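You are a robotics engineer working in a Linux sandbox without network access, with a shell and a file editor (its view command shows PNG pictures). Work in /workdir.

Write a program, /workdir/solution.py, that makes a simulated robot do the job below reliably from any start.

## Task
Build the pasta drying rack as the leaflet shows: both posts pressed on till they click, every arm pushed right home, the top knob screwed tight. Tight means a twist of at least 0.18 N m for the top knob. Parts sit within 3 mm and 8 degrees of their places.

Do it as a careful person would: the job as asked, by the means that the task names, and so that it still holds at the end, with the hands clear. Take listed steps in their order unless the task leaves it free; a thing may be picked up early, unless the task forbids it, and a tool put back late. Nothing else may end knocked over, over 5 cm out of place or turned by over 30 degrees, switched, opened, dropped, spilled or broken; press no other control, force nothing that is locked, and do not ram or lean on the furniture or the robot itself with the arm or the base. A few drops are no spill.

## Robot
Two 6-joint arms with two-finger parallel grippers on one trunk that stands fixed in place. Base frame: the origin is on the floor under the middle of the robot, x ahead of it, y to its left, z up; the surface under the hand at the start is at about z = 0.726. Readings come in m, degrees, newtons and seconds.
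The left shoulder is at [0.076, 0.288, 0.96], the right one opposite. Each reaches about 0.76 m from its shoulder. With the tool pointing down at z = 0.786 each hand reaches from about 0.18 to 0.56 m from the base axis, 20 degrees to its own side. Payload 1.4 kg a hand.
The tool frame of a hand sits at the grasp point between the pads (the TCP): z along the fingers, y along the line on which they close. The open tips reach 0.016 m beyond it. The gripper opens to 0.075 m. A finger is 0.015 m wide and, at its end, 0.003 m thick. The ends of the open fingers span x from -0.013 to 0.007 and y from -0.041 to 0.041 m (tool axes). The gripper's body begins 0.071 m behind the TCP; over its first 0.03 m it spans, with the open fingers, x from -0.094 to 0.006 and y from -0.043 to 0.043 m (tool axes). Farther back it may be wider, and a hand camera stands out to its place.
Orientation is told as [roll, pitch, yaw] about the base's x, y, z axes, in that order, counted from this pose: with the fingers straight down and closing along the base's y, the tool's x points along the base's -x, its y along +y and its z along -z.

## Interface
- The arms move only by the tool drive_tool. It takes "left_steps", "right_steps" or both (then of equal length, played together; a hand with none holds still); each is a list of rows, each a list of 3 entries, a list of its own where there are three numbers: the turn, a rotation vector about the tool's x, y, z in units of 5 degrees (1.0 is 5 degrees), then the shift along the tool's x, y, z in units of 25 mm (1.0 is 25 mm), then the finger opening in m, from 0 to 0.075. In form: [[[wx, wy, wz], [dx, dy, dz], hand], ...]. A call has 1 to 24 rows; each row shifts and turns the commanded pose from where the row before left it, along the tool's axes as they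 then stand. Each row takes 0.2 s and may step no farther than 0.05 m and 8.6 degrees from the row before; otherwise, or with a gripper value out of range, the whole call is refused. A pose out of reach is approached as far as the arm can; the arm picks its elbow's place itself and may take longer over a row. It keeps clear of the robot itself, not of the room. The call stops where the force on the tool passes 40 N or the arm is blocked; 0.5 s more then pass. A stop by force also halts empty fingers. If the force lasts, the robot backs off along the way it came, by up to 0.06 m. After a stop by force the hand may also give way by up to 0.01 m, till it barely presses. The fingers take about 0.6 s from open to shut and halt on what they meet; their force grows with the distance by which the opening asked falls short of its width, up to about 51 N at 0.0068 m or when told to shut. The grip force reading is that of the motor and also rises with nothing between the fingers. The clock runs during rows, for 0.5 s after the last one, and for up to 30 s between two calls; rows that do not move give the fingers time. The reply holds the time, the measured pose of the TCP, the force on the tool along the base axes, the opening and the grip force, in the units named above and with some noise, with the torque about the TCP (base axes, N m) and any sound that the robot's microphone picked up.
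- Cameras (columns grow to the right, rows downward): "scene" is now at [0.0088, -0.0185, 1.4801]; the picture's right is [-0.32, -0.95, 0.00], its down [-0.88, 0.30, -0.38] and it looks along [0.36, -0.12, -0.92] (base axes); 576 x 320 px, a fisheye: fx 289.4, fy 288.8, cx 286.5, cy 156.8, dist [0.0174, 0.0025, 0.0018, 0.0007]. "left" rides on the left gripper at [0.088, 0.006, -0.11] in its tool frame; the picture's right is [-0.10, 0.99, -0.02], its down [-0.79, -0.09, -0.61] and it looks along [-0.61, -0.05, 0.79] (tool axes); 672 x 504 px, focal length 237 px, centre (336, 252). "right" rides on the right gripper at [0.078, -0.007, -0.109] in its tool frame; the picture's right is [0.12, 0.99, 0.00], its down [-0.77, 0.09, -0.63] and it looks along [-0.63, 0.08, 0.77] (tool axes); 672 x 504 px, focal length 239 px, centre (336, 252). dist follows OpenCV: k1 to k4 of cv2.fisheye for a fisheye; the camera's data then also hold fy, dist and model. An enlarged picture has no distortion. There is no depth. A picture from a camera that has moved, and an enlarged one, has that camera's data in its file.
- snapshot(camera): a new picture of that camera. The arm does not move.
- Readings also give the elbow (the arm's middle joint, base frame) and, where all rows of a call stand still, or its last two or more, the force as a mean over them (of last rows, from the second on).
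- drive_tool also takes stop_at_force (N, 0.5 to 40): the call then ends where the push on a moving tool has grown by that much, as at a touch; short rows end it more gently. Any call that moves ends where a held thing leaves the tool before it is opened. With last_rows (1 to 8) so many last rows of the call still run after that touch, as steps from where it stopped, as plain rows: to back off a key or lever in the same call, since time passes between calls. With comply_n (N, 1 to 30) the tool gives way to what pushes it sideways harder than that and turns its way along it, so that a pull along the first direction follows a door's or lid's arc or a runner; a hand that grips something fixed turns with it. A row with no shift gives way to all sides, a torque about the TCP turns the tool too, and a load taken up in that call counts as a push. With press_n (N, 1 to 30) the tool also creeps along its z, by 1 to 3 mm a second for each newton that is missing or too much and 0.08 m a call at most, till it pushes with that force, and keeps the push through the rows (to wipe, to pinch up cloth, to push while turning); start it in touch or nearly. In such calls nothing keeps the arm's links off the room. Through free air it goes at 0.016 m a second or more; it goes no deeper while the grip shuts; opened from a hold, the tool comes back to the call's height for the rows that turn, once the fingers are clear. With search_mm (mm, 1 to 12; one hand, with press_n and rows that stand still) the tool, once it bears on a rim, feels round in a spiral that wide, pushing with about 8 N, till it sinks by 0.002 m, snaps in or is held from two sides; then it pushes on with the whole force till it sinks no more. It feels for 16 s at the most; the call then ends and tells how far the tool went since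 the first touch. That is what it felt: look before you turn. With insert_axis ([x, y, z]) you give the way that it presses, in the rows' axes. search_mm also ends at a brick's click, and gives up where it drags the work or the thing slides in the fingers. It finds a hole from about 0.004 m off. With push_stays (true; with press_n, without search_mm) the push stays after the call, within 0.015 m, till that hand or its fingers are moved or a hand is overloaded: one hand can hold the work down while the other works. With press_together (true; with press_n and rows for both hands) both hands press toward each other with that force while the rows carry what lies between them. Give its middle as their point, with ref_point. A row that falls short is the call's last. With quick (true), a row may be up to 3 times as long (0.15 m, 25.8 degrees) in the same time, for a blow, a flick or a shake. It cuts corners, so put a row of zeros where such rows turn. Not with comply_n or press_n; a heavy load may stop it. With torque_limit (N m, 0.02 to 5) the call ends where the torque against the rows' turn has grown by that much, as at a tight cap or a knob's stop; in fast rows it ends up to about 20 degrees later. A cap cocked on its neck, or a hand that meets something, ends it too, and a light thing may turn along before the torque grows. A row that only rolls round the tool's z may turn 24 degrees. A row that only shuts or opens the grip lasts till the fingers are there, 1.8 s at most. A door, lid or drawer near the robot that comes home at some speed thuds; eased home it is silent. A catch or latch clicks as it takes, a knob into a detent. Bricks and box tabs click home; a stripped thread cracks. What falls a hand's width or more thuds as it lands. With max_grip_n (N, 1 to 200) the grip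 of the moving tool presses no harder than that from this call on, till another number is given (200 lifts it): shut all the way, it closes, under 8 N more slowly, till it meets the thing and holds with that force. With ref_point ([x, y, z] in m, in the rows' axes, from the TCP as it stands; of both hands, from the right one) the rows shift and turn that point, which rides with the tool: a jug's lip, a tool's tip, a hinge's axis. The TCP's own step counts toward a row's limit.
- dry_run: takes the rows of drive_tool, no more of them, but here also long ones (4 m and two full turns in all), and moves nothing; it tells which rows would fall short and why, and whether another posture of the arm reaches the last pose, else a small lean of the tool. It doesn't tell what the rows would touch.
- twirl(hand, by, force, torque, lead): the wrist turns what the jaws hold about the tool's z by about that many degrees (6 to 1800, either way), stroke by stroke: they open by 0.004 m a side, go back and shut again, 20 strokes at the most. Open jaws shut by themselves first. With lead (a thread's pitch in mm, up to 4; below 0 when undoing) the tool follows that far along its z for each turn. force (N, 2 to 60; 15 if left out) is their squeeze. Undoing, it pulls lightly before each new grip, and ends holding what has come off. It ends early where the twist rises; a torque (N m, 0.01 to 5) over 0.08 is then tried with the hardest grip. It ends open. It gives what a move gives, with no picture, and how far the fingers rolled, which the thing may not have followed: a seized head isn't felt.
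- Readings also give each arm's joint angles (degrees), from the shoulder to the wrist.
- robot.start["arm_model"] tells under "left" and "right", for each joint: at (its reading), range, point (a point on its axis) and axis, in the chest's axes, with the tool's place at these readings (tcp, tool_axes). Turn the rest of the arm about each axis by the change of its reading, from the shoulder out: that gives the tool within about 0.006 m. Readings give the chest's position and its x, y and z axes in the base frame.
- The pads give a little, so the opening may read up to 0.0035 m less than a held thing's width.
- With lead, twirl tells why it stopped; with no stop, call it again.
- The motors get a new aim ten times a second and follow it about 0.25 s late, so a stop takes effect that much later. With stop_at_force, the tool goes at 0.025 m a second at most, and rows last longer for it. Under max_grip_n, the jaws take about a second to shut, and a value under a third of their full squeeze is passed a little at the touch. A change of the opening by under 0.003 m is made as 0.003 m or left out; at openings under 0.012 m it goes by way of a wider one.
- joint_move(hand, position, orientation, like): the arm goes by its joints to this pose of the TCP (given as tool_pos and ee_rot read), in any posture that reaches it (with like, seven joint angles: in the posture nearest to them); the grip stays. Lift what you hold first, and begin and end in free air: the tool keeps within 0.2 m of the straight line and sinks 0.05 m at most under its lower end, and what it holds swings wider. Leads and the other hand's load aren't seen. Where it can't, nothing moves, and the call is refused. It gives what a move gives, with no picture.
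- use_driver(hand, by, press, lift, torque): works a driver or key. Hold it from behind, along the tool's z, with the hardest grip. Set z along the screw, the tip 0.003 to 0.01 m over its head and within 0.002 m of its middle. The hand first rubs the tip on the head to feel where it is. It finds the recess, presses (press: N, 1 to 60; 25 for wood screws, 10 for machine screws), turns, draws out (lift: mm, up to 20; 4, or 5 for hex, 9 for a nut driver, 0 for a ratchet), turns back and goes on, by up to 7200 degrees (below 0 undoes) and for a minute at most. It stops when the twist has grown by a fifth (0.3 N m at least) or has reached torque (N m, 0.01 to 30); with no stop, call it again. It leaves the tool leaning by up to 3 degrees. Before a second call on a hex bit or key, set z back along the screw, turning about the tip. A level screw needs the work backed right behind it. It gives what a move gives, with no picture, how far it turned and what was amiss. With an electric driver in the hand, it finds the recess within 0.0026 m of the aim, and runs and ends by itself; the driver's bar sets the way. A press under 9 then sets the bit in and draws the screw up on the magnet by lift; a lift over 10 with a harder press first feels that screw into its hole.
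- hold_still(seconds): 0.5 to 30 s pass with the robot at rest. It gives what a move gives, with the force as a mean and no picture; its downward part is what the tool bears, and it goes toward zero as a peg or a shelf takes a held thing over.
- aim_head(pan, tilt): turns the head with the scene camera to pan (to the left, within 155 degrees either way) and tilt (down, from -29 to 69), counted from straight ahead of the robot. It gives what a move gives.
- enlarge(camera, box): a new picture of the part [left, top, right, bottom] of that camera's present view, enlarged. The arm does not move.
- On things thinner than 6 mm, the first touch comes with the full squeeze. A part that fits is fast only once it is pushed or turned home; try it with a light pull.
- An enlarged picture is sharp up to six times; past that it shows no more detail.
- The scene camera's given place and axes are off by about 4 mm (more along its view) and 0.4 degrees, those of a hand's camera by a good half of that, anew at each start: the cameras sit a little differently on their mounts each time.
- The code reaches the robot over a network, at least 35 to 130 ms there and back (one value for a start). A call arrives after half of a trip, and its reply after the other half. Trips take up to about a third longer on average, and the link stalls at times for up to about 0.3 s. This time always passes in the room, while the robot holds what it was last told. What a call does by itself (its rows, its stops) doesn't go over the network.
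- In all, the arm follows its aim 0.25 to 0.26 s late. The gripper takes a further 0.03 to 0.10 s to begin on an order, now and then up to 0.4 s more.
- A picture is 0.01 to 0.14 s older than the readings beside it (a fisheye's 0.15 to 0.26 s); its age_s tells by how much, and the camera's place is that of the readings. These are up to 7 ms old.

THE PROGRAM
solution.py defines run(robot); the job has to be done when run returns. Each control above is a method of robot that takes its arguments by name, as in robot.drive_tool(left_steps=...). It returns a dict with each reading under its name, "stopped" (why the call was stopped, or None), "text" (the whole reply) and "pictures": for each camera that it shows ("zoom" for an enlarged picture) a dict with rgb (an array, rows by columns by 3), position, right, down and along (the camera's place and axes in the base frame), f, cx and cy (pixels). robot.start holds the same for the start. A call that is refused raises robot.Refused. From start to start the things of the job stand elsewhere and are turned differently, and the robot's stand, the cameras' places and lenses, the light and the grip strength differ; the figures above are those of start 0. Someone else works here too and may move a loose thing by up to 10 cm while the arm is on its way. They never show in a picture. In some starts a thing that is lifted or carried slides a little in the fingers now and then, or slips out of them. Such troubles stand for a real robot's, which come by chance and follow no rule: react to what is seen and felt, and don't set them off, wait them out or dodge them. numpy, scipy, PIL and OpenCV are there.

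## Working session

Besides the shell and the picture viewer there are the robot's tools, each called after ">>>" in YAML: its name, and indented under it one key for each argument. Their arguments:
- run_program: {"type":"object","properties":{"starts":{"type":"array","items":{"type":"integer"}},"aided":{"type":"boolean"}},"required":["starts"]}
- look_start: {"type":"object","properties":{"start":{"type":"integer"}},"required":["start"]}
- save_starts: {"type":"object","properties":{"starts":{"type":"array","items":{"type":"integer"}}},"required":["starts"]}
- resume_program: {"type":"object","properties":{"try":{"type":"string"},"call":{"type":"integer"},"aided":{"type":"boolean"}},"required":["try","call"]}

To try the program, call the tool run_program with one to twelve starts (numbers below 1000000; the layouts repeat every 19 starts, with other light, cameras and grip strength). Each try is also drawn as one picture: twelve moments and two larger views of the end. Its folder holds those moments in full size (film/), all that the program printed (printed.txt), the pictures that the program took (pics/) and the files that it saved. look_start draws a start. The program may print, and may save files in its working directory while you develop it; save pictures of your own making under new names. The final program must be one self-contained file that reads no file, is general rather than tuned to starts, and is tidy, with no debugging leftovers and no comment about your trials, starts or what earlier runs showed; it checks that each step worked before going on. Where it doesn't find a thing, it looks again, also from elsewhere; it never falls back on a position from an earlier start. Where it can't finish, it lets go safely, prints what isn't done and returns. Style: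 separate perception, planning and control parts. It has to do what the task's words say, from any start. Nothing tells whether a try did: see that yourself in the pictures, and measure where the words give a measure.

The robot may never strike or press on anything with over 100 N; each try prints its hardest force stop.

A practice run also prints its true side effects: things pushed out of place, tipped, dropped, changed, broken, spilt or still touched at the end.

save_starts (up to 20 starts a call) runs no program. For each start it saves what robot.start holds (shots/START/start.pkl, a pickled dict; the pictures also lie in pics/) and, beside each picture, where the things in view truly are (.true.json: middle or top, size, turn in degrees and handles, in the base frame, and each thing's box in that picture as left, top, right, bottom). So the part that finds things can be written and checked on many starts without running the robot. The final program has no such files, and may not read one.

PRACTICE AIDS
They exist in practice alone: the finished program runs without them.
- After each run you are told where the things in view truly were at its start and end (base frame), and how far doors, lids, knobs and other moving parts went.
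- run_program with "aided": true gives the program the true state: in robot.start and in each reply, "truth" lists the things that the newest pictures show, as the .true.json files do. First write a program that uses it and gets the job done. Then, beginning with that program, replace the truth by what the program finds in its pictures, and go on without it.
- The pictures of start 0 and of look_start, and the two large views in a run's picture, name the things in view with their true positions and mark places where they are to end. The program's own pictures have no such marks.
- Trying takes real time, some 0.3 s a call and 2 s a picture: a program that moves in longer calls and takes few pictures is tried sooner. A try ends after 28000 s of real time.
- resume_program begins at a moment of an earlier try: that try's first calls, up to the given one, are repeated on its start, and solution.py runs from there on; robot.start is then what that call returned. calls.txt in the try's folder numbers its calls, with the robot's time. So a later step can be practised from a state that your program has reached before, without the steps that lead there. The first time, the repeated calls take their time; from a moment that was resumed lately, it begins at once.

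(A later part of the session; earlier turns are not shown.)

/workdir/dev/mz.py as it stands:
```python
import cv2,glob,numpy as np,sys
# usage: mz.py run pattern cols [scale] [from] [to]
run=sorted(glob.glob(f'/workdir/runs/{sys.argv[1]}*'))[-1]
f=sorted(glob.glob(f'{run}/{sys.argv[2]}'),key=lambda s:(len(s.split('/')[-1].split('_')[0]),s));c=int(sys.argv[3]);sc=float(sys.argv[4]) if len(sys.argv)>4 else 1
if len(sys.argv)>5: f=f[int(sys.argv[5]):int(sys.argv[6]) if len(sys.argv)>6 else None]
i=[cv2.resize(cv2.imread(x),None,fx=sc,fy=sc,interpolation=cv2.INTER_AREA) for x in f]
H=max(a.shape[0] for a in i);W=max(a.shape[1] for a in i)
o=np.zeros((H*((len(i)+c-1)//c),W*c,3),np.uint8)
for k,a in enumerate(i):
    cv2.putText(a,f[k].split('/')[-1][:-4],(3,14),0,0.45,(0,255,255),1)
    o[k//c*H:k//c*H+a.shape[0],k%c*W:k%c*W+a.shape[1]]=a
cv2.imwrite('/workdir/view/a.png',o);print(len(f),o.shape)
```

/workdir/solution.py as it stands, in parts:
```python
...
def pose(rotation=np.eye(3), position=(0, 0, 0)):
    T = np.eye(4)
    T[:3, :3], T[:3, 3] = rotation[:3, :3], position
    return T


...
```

>>> run_program:
  starts: [0,2,5,9,13,15,19,20,21]

```text
start 0: the program ran to its end; ended at 5 s after 11 calls; force stops 0; side effects: none; picture: runs/007_start0/film.png
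truly, at the start (base frame, m): rack foot middle [0.36, -0.001, 0.751], turned -114.0 degrees; six-sided hub middle [0.606, -0.023, 0.743], turned -156.0 degrees; drying arm middle [0.446, 0.141, 0.749], turned 167.0 degrees; drying arm middle [0.455, 0.178, 0.749], turned 167.0 degrees; drying arm middle [0.464, 0.216, 0.749], turned 167.0 degrees; drying arm middle [0.473, 0.254, 0.749], turned 167.0 degrees; drying arm middle [0.482, 0.292, 0.749], turned 167.0 degrees; drying arm middle [0.491, 0.329, 0.749], turned 167.0 degrees; six-sided hub middle [0.503, -0.329, 0.747], turned -67.0 degrees; drying arm middle [0.377, -0.147, 0.749], turned 167.0 degrees; drying arm middle [0.368, -0.185, 0.749], turned 167.0 degrees; drying arm middle [0.359, -0.222, 0.749], turned 167.0 degrees; drying arm middle [0.35, -0.26, 0.749], turned 167.0 degrees; drying arm middle [0.341, -0.298, 0.749], turned 167.0 degrees; drying arm middle [0.332, -0.336, 0.749], turned 167.0 degrees; long post middle [0.524, -0.03, 0.748], turned 167.0 degrees
truly, at the end (base frame, m): rack foot middle [0.36, -0.001, 0.751], turned -114.0 degrees; six-sided hub middle [0.606, -0.023, 0.743], turned -156.0 degrees; drying arm middle [0.446, 0.141, 0.749], turned 167.0 degrees; drying arm middle [0.455, 0.178, 0.749], turned 167.0 degrees; drying arm middle [0.464, 0.216, 0.749], turned 167.0 degrees; drying arm middle [0.473, 0.254, 0.749], turned 167.0 degrees; drying arm middle [0.482, 0.292, 0.749], turned 167.0 degrees; drying arm middle [0.491, 0.329, 0.749], turned 167.0 degrees; six-sided hub middle [0.503, -0.329, 0.747], turned -67.0 degrees; drying arm middle [0.377, -0.147, 0.749], turned 167.0 degrees; drying arm middle [0.368, -0.185, 0.749], turned 167.0 degrees; drying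 arm middle [0.359, -0.222, 0.749], turned 167.0 degrees; drying arm middle [0.35, -0.26, 0.749], turned 167.0 degrees; drying arm middle [0.341, -0.298, 0.749], turned 167.0 degrees; drying arm middle [0.332, -0.336, 0.749], turned 167.0 degrees; long post middle [0.524, -0.03, 0.748], turned 167.0 degrees

start 2: the program ran to its end; ended at 4 s after 11 calls; force stops 0; side effects: none; picture: runs/007_start2/film.png
truly, at the start (base frame, m): rack foot middle [0.304, 0.129, 0.752], turned -24.0 degrees; six-sided hub middle [0.389, 0.441, 0.748], turned -113.0 degrees; drying arm middle [0.287, 0.302, 0.75], turned -161.0 degrees; drying arm middle [0.274, 0.339, 0.75], turned -161.0 degrees; drying arm middle [0.262, 0.377, 0.75], turned -161.0 degrees; drying arm middle [0.249, 0.414, 0.75], turned -161.0 degrees; drying arm middle [0.236, 0.451, 0.75], turned -161.0 degrees; drying arm middle [0.223, 0.488, 0.75], turned -161.0 degrees; six-sided hub middle [0.552, -0.066, 0.748], turned 59.0 degrees; drying arm middle [0.385, 0.02, 0.75], turned -161.0 degrees; drying arm middle [0.397, -0.017, 0.75], turned -161.0 degrees; drying arm middle [0.41, -0.055, 0.75], turned -161.0 degrees; drying arm middle [0.423, -0.092, 0.75], turned -161.0 degrees; drying arm middle [0.447, -0.125, 0.75], turned 19.0 degrees; drying arm middle [0.449, -0.166, 0.75], turned -161.0 degrees; long post middle [0.446, 0.199, 0.749], turned 19.0 degrees
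truly, at the end (base frame, m): rack foot middle [0.304, 0.129, 0.752], turned -24.0 degrees; six-sided hub middle [0.389, 0.441, 0.748], turned -113.0 degrees; drying arm middle [0.287, 0.302, 0.75], turned -161.0 degrees; drying arm middle [0.274, 0.339, 0.75], turned -161.0 degrees; drying arm middle [0.262, 0.377, 0.75], turned -161.0 degrees; drying arm middle [0.249, 0.414, 0.75], turned -161.0 degrees; drying arm middle [0.236, 0.451, 0.75], turned -161.0 degrees; drying arm middle [0.223, 0.488, 0.75], turned -161.0 degrees; six-sided hub middle [0.552, -0.066, 0.748], turned 59.0 degrees; drying arm middle [0.385, 0.02, 0.75], turned -161.0 degrees; drying arm middle [0.397, -0.017, 0.75], turned -161.0 degrees; drying arm middle [0.41, -0.055, 0.75], turned -161.0 degrees; drying arm middle [0.423, -0.092, 0.75], turned -161.0 degrees; drying arm middle [0.447, -0.125, 0.75], turned 19.0 degrees; drying arm middle [0.449, -0.166, 0.75], turned -161.0 degrees; long post middle [0.446, 0.199, 0.749], turned 19.0 degrees

start 5: the program ran to its end; ended at 5 s after 11 calls; force stops 0; side effects: none; picture: runs/007_start5/film.png
truly, at the start (base frame, m): rack foot middle [0.35, 0.126, 0.741], turned -168.0 degrees; six-sided hub middle [0.471, 0.466, 0.737], turned 71.0 degrees; drying arm middle [0.361, 0.275, 0.739], turned -166.0 degrees; drying arm middle [0.351, 0.314, 0.739], turned -166.0 degrees; drying arm middle [0.342, 0.352, 0.739], turned -166.0 degrees; drying arm middle [0.332, 0.39, 0.739], turned -166.0 degrees; drying arm middle [0.323, 0.428, 0.739], turned -166.0 degrees; drying arm middle [0.313, 0.467, 0.739], turned -166.0 degrees; six-sided hub middle [0.687, 0.073, 0.728], turned -170.0 degrees; drying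 arm middle [0.434, -0.016, 0.739], turned -166.0 degrees; drying arm middle [0.443, -0.054, 0.739], turned -166.0 degrees; drying arm middle [0.453, -0.093, 0.739], turned -166.0 degrees; drying arm middle [0.462, -0.131, 0.739], turned -166.0 degrees; drying arm middle [0.472, -0.169, 0.739], turned -166.0 degrees; drying arm middle [0.481, -0.208, 0.739], turned -166.0 degrees; long post middle [0.511, 0.158, 0.738], turned -166.0 degrees
truly, at the end (base frame, m): rack foot middle [0.35, 0.126, 0.741], turned -168.0 degrees; six-sided hub middle [0.471, 0.466, 0.737], turned 71.0 degrees; drying arm middle [0.361, 0.275, 0.739], turned -166.0 degrees; drying arm middle [0.351, 0.314, 0.739], turned -166.0 degrees; drying arm middle [0.342, 0.352, 0.739], turned -166.0 degrees; drying arm middle [0.332, 0.39, 0.739], turned -166.0 degrees; drying arm middle [0.323, 0.428, 0.739], turned -166.0 degrees; drying arm middle [0.313, 0.467, 0.739], turned -166.0 degrees; six-sided hub middle [0.687, 0.073, 0.728], turned -170.0 degrees; drying arm middle [0.434, -0.016, 0.739], turned -166.0 degrees; drying arm middle [0.443, -0.054, 0.739], turned -166.0 degrees; drying arm middle [0.453, -0.093, 0.739], turned -166.0 degrees; drying arm middle [0.462, -0.131, 0.739], turned -166.0 degrees; drying arm middle [0.472, -0.169, 0.739], turned -166.0 degrees; drying arm middle [0.481, -0.208, 0.739], turned -166.0 degrees; long post middle [0.511, 0.158, 0.738], turned -166.0 degrees

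start 9: the program ran to its end; ended at 5 s after 11 calls; force stops 0; side effects: none; picture: runs/007_start9/film.png
truly, at the start (base frame, m): rack foot middle [0.38, 0.124, 0.753], turned -2.0 degrees; six-sided hub middle [0.477, 0.519, 0.749], turned -78.0 degrees; drying arm middle [0.411, 0.288, 0.75], turned -164.0 degrees; drying arm middle [0.4, 0.328, 0.75], turned -164.0 degrees; drying arm middle [0.388, 0.367, 0.75], turned -164.0 degrees; drying arm middle [0.377, 0.407, 0.75], turned -164.0 degrees; drying arm middle [0.365, 0.446, 0.75], turned -164.0 degrees; drying arm middle [0.354, 0.485, 0.75], turned -164.0 degrees; six-sided hub middle [0.686, -0.209, 0.749], turned -15.0 degrees; drying arm middle [0.498, -0.012, 0.75], turned -164.0 degrees; drying arm middle [0.509, -0.051, 0.75], turned -164.0 degrees; drying arm middle [0.521, -0.091, 0.75], turned -164.0 degrees; drying arm middle [0.532, -0.13, 0.75], turned -164.0 degrees; drying arm middle [0.544, -0.17, 0.75], turned -164.0 degrees; drying arm middle [0.555, -0.209, 0.75], turned -164.0 degrees; long post middle [0.572, 0.172, 0.749], turned 50.0 degrees
truly, at the end (base frame, m): rack foot middle [0.38, 0.124, 0.753], turned -2.0 degrees; six-sided hub middle [0.477, 0.519, 0.749], turned -78.0 degrees; drying arm middle [0.411, 0.288, 0.75], turned -164.0 degrees; drying arm middle [0.4, 0.328, 0.75], turned -164.0 degrees; drying arm middle [0.388, 0.367, 0.75], turned -164.0 degrees; drying arm middle [0.377, 0.407, 0.75], turned -164.0 degrees; drying arm middle [0.365, 0.446, 0.75], turned -164.0 degrees; drying arm middle [0.354, 0.485, 0.75], turned -164.0 degrees; six-sided hub middle [0.686, -0.209, 0.749], turned -15.0 degrees; drying arm middle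 [0.498, -0.012, 0.75], turned -164.0 degrees; drying arm middle [0.509, -0.051, 0.75], turned -164.0 degrees; drying arm middle [0.521, -0.091, 0.75], turned -164.0 degrees; drying arm middle [0.532, -0.13, 0.75], turned -164.0 degrees; drying arm middle [0.544, -0.17, 0.75], turned -164.0 degrees; drying arm middle [0.555, -0.209, 0.75], turned -164.0 degrees; long post middle [0.572, 0.172, 0.749], turned 50.0 degrees

start 13: the program ran to its end; ended at 5 s after 11 calls; force stops 0; side effects: none; picture: runs/007_start13/film.png
truly, at the start (base frame, m): rack foot middle [0.434, 0.064, 0.744], turned 35.0 degrees; six-sided hub middle [0.642, 0.145, 0.737], turned -83.0 degrees; drying arm middle [0.451, 0.224, 0.742], turned 0.0 degrees; drying arm middle [0.451, 0.264, 0.742], turned -180.0 degrees; drying arm middle [0.457, 0.287, 0.742], turned -180.0 degrees; drying arm middle [0.45, 0.344, 0.742], turned -180.0 degrees; drying arm middle [0.45, 0.385, 0.742], turned -180.0 degrees; drying arm middle [0.45, 0.425, 0.742], turned -180.0 degrees; six-sided hub middle [0.647, -0.07, 0.736], turned -100.0 degrees; drying arm middle [0.451, -0.083, 0.742], turned -180.0 degrees; drying arm middle [0.451, -0.123, 0.742], turned -180.0 degrees; drying arm middle [0.451, -0.163, 0.742], turned -180.0 degrees; drying arm middle [0.451, -0.204, 0.742], turned -180.0 degrees; drying arm middle [0.451, -0.244, 0.742], turned -180.0 degrees; drying arm middle [0.451, -0.284, 0.742], turned -180.0 degrees; long post middle [0.571, 0.071, 0.741], turned -180.0 degrees
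truly, at the end (base frame, m): rack foot middle [0.434, 0.064, 0.744], turned 35.0 degrees; six-sided hub middle [0.642, 0.145, 0.737], turned -83.0 degrees; drying arm middle [0.451, 0.224, 0.742], turned 0.0 degrees; drying arm middle [0.451, 0.264, 0.742], turned -180.0 degrees; drying arm middle [0.457, 0.287, 0.742], turned -180.0 degrees; drying arm middle [0.45, 0.344, 0.742], turned -180.0 degrees; drying arm middle [0.45, 0.385, 0.742], turned -180.0 degrees; drying arm middle [0.45, 0.425, 0.742], turned -180.0 degrees; six-sided hub middle [0.647, -0.07, 0.736], turned -100.0 degrees; drying arm middle [0.451, -0.083, 0.742], turned -180.0 degrees; drying arm middle [0.451, -0.123, 0.742], turned -180.0 degrees; drying arm middle [0.451, -0.163, 0.742], turned -180.0 degrees; drying arm middle [0.451, -0.204, 0.742], turned -180.0 degrees; drying arm middle [0.451, -0.244, 0.742], turned -180.0 degrees; drying arm middle [0.451, -0.284, 0.742], turned -180.0 degrees; long post middle [0.571, 0.071, 0.741], turned -180.0 degrees

start 15: the program ran to its end; ended at 5 s after 11 calls; force stops 0; side effects: none; picture: runs/007_start15/film.png
truly, at the start (base frame, m): rack foot middle [0.244, 0.078, 0.748], turned 105.0 degrees; six-sided hub middle [0.449, 0.412, 0.744], turned 90.0 degrees; drying arm middle [0.313, 0.211, 0.745], turned -168.0 degrees; drying arm middle [0.305, 0.251, 0.745], turned -168.0 degrees; drying arm middle [0.296, 0.292, 0.745], turned -168.0 degrees; drying arm middle [0.288, 0.333, 0.745], turned -168.0 degrees; drying arm middle [0.28, 0.373, 0.745], turned -168.0 degrees; drying arm middle [0.271, 0.414, 0.745], turned -168.0 degrees; six-sided hub middle [0.544, -0.215, 0.744], turned -53.0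 degrees; drying arm middle [0.377, -0.098, 0.745], turned -168.0 degrees; drying arm middle [0.385, -0.139, 0.745], turned -168.0 degrees; drying arm middle [0.393, -0.179, 0.745], turned -168.0 degrees; drying arm middle [0.402, -0.22, 0.745], turned -168.0 degrees; drying arm middle [0.41, -0.26, 0.745], turned -168.0 degrees; drying arm middle [0.419, -0.301, 0.745], turned -168.0 degrees; long post middle [0.465, 0.095, 0.744], turned 79.0 degrees
truly, at the end (base frame, m): rack foot middle [0.244, 0.078, 0.748], turned 105.0 degrees; six-sided hub middle [0.449, 0.412, 0.744], turned 90.0 degrees; drying arm middle [0.313, 0.211, 0.745], turned -168.0 degrees; drying arm middle [0.305, 0.251, 0.745], turned -168.0 degrees; drying arm middle [0.296, 0.292, 0.745], turned -168.0 degrees; drying arm middle [0.288, 0.333, 0.745], turned -168.0 degrees; drying arm middle [0.28, 0.373, 0.745], turned -168.0 degrees; drying arm middle [0.271, 0.414, 0.745], turned -168.0 degrees; six-sided hub middle [0.544, -0.215, 0.744], turned -53.0 degrees; drying arm middle [0.377, -0.098, 0.745], turned -168.0 degrees; drying arm middle [0.385, -0.139, 0.745], turned -168.0 degrees; drying arm middle [0.393, -0.179, 0.745], turned -168.0 degrees; drying arm middle [0.402, -0.22, 0.745], turned -168.0 degrees; drying arm middle [0.41, -0.26, 0.745], turned -168.0 degrees; drying arm middle [0.419, -0.301, 0.745], turned -168.0 degrees; long post middle [0.465, 0.095, 0.744], turned 79.0 degrees

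start 19: the program ran to its end; ended at 5 s after 11 calls; force stops 0; side effects: none; picture: runs/007_start19/film.png
truly, at the start (base frame, m): rack foot middle [0.36, -0.001, 0.751], turned -114.0 degrees; six-sided hub middle [0.606, -0.023, 0.743], turned -156.0 degrees; drying arm middle [0.446, 0.141, 0.749], turned 167.0 degrees; drying arm middle [0.455, 0.178, 0.749], turned 167.0 degrees; drying arm middle [0.464, 0.216, 0.749], turned 167.0 degrees; drying arm middle [0.473, 0.254, 0.749], turned 167.0 degrees; drying arm middle [0.482, 0.292, 0.749], turned 167.0 degrees; drying arm middle [0.491, 0.329, 0.749], turned 167.0 degrees; six-sided hub middle [0.503, -0.329, 0.747], turned -67.0 degrees; drying arm middle [0.377, -0.147, 0.749], turned 167.0 degrees; drying arm middle [0.368, -0.185, 0.749], turned 167.0 degrees; drying arm middle [0.359, -0.222, 0.749], turned 167.0 degrees; drying arm middle [0.35, -0.26, 0.749], turned 167.0 degrees; drying arm middle [0.341, -0.298, 0.749], turned 167.0 degrees; drying arm middle [0.332, -0.336, 0.749], turned 167.0 degrees; long post middle [0.524, -0.03, 0.748], turned 167.0 degrees
truly, at the end (base frame, m): rack foot middle [0.36, -0.001, 0.751], turned -114.0 degrees; six-sided hub middle [0.606, -0.023, 0.743], turned -156.0 degrees; drying arm middle [0.446, 0.141, 0.749], turned 167.0 degrees; drying arm middle [0.455, 0.178, 0.749], turned 167.0 degrees; drying arm middle [0.464, 0.216, 0.749], turned 167.0 degrees; drying arm middle [0.473, 0.254, 0.749], turned 167.0 degrees; drying arm middle [0.482, 0.292, 0.749], turned 167.0 degrees; drying arm middle [0.491, 0.329, 0.749], turned 167.0 degrees; six-sided hub middle [0.503, -0.329, 0.747], turned -67.0 degrees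; drying arm middle [0.377, -0.147, 0.749], turned 167.0 degrees; drying arm middle [0.368, -0.185, 0.749], turned 167.0 degrees; drying arm middle [0.359, -0.222, 0.749], turned 167.0 degrees; drying arm middle [0.35, -0.26, 0.749], turned 167.0 degrees; drying arm middle [0.341, -0.298, 0.749], turned 167.0 degrees; drying arm middle [0.332, -0.336, 0.749], turned 167.0 degrees; long post middle [0.524, -0.03, 0.748], turned 167.0 degrees

start 20: the program ran to its end; ended at 5 s after 11 calls; force stops 0; side effects: none; picture: runs/007_start20/film.png
truly, at the start (base frame, m): rack foot middle [0.348, -0.104, 0.759], turned 73.0 degrees; six-sided hub middle [0.53, -0.269, 0.751], turned -111.0 degrees; drying arm middle [0.398, -0.022, 0.757], turned 163.0 degrees; drying arm middle [0.409, 0.016, 0.757], turned 163.0 degrees; drying arm middle [0.421, 0.053, 0.757], turned 163.0 degrees; drying arm middle [0.432, 0.091, 0.757], turned -16.0 degrees; drying arm middle [0.443, 0.129, 0.757], turned 163.0 degrees; drying arm middle [0.454, 0.166, 0.757], turned 163.0 degrees; six-sided hub middle [0.42, -0.497, 0.755], turned -42.0 degrees; drying arm middle [0.313, -0.308, 0.757], turned 163.0 degrees; drying arm middle [0.302, -0.346, 0.757], turned 163.0 degrees; drying arm middle [0.296, -0.369, 0.757], turned 163.0 degrees; drying arm middle [0.28, -0.421, 0.757], turned 163.0 degrees; drying arm middle [0.268, -0.459, 0.757], turned -16.0 degrees; drying arm middle [0.257, -0.496, 0.757], turned 163.0 degrees; long post middle [0.468, -0.198, 0.756], turned -16.0 degrees
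truly, at the end (base frame, m): rack foot middle [0.348, -0.104, 0.759], turned 73.0 degrees; six-sided hub middle [0.53, -0.269, 0.751], turned -111.0 degrees; drying arm middle [0.398, -0.022, 0.757], turned 163.0 degrees; drying arm middle [0.409, 0.016, 0.757], turned 163.0 degrees; drying arm middle [0.421, 0.053, 0.757], turned 163.0 degrees; drying arm middle [0.432, 0.091, 0.757], turned -16.0 degrees; drying arm middle [0.443, 0.129, 0.757], turned 163.0 degrees; drying arm middle [0.454, 0.166, 0.757], turned 163.0 degrees; six-sided hub middle [0.42, -0.497, 0.755], turned -42.0 degrees; drying arm middle [0.313, -0.308, 0.757], turned 163.0 degrees; drying arm middle [0.302, -0.346, 0.757], turned 163.0 degrees; drying arm middle [0.296, -0.369, 0.757], turned 163.0 degrees; drying arm middle [0.28, -0.421, 0.757], turned 163.0 degrees; drying arm middle [0.268, -0.459, 0.757], turned -16.0 degrees; drying arm middle [0.257, -0.496, 0.757], turned 163.0 degrees; long post middle [0.468, -0.198, 0.756], turned -16.0 degrees

start 21: the program ran to its end; ended at 4 s after 11 calls; force stops 0; side effects: none; picture: runs/007_start21/film.png
truly, at the start (base frame, m): rack foot middle [0.304, 0.129, 0.752], turned -24.0 degrees; six-sided hub middle [0.389, 0.441, 0.748], turned -113.0 degrees; drying arm middle [0.287, 0.302, 0.75], turned -161.0 degrees; drying arm middle [0.274, 0.339, 0.75], turned -161.0 degrees; drying arm middle [0.262, 0.377, 0.75], turned -161.0 degrees; drying arm middle [0.249, 0.414, 0.75], turned -161.0 degrees; drying arm middle [0.236, 0.451, 0.75], turned -161.0 degrees; drying arm middle [0.223, 0.488, 0.75], turned -161.0 degrees; six-sided hub middle [0.552, -0.066, 0.748], turned 59.0 degrees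; drying arm middle [0.385, 0.02, 0.75], turned -161.0 degrees; drying arm middle [0.397, -0.017, 0.75], turned -161.0 degrees; drying arm middle [0.41, -0.055, 0.75], turned -161.0 degrees; drying arm middle [0.423, -0.092, 0.75], turned -161.0 degrees; drying arm middle [0.447, -0.125, 0.75], turned 19.0 degrees; drying arm middle [0.449, -0.166, 0.75], turned -161.0 degrees; long post middle [0.446, 0.199, 0.749], turned 19.0 degrees
truly, at the end (base frame, m): rack foot middle [0.304, 0.129, 0.752], turned -24.0 degrees; six-sided hub middle [0.389, 0.441, 0.748], turned -113.0 degrees; drying arm middle [0.287, 0.302, 0.75], turned -161.0 degrees; drying arm middle [0.274, 0.339, 0.75], turned -161.0 degrees; drying arm middle [0.262, 0.377, 0.75], turned -161.0 degrees; drying arm middle [0.249, 0.414, 0.75], turned -161.0 degrees; drying arm middle [0.236, 0.451, 0.75], turned -161.0 degrees; drying arm middle [0.223, 0.488, 0.75], turned -161.0 degrees; six-sided hub middle [0.552, -0.066, 0.748], turned 59.0 degrees; drying arm middle [0.385, 0.02, 0.75], turned -161.0 degrees; drying arm middle [0.397, -0.017, 0.75], turned -161.0 degrees; drying arm middle [0.41, -0.055, 0.75], turned -161.0 degrees; drying arm middle [0.423, -0.092, 0.75], turned -161.0 degrees; drying arm middle [0.447, -0.125, 0.75], turned 19.0 degrees; drying arm middle [0.449, -0.166, 0.75], turned -161.0 degrees; long post middle [0.446, 0.199, 0.749], turned 19.0 degrees
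```

```bash
cd /workdir; ls runs; python3 -c "
import cv2,glob,numpy as np,pickle
I=[]
for r in sorted(glob.glob('runs/*/log.pkl'))[1:]:
    a=pickle.load(open(r,'rb'))[1]['rgb'][130:450,:,::-1].copy();cv2.putText(a,r[5:-8],(3,14),0,0.5,(0,255,255),1);I.append(a)
cv2.imwrite('view/a.png',np.vstack([np.hstack(I[i:i+3]) for i in (0,3,6)]))"
```

```text
002_start1
003_start1
004_start1
005_start1
006_start1
007_start0
007_start13
007_start15
007_start19
007_start2
007_start20
007_start21
007_start5
007_start9
```

View /workdir/view/a.png

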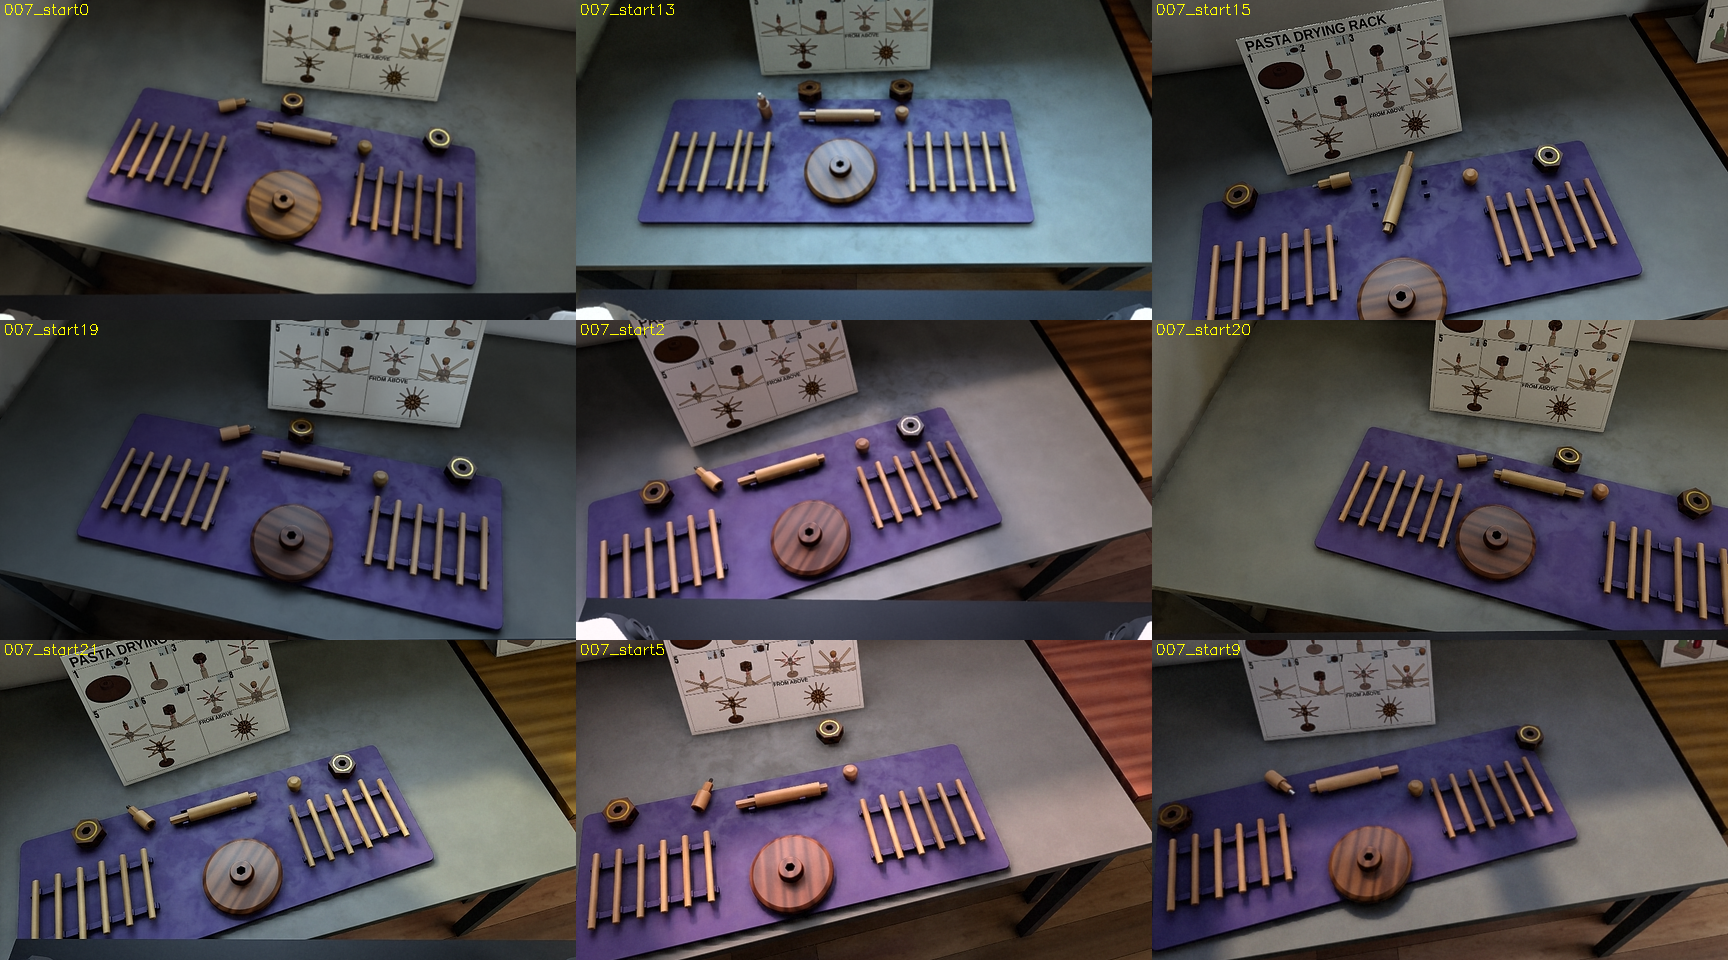

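```bash
cd /workdir
python3 - <<'E'
import cv2,pickle,numpy as np
L=pickle.load(open('/workdir/runs/007_start13/log.pkl','rb'))
M=pickle.load(open('/workdir/runs/007_start2/log.pkl','rb'))
cv2.imwrite('/workdir/view/a.png',np.hstack([L[4]['rgb'][200:,:,::-1],L[2]['rgb'][200:,300:,::-1],M[4]['rgb'][200:,:,::-1]]))
print(L[4]['f'],L[4]['position'])
E
```

```text
1162.6 [2.3500e-02 1.0000e-04 1.4908e+00]
```

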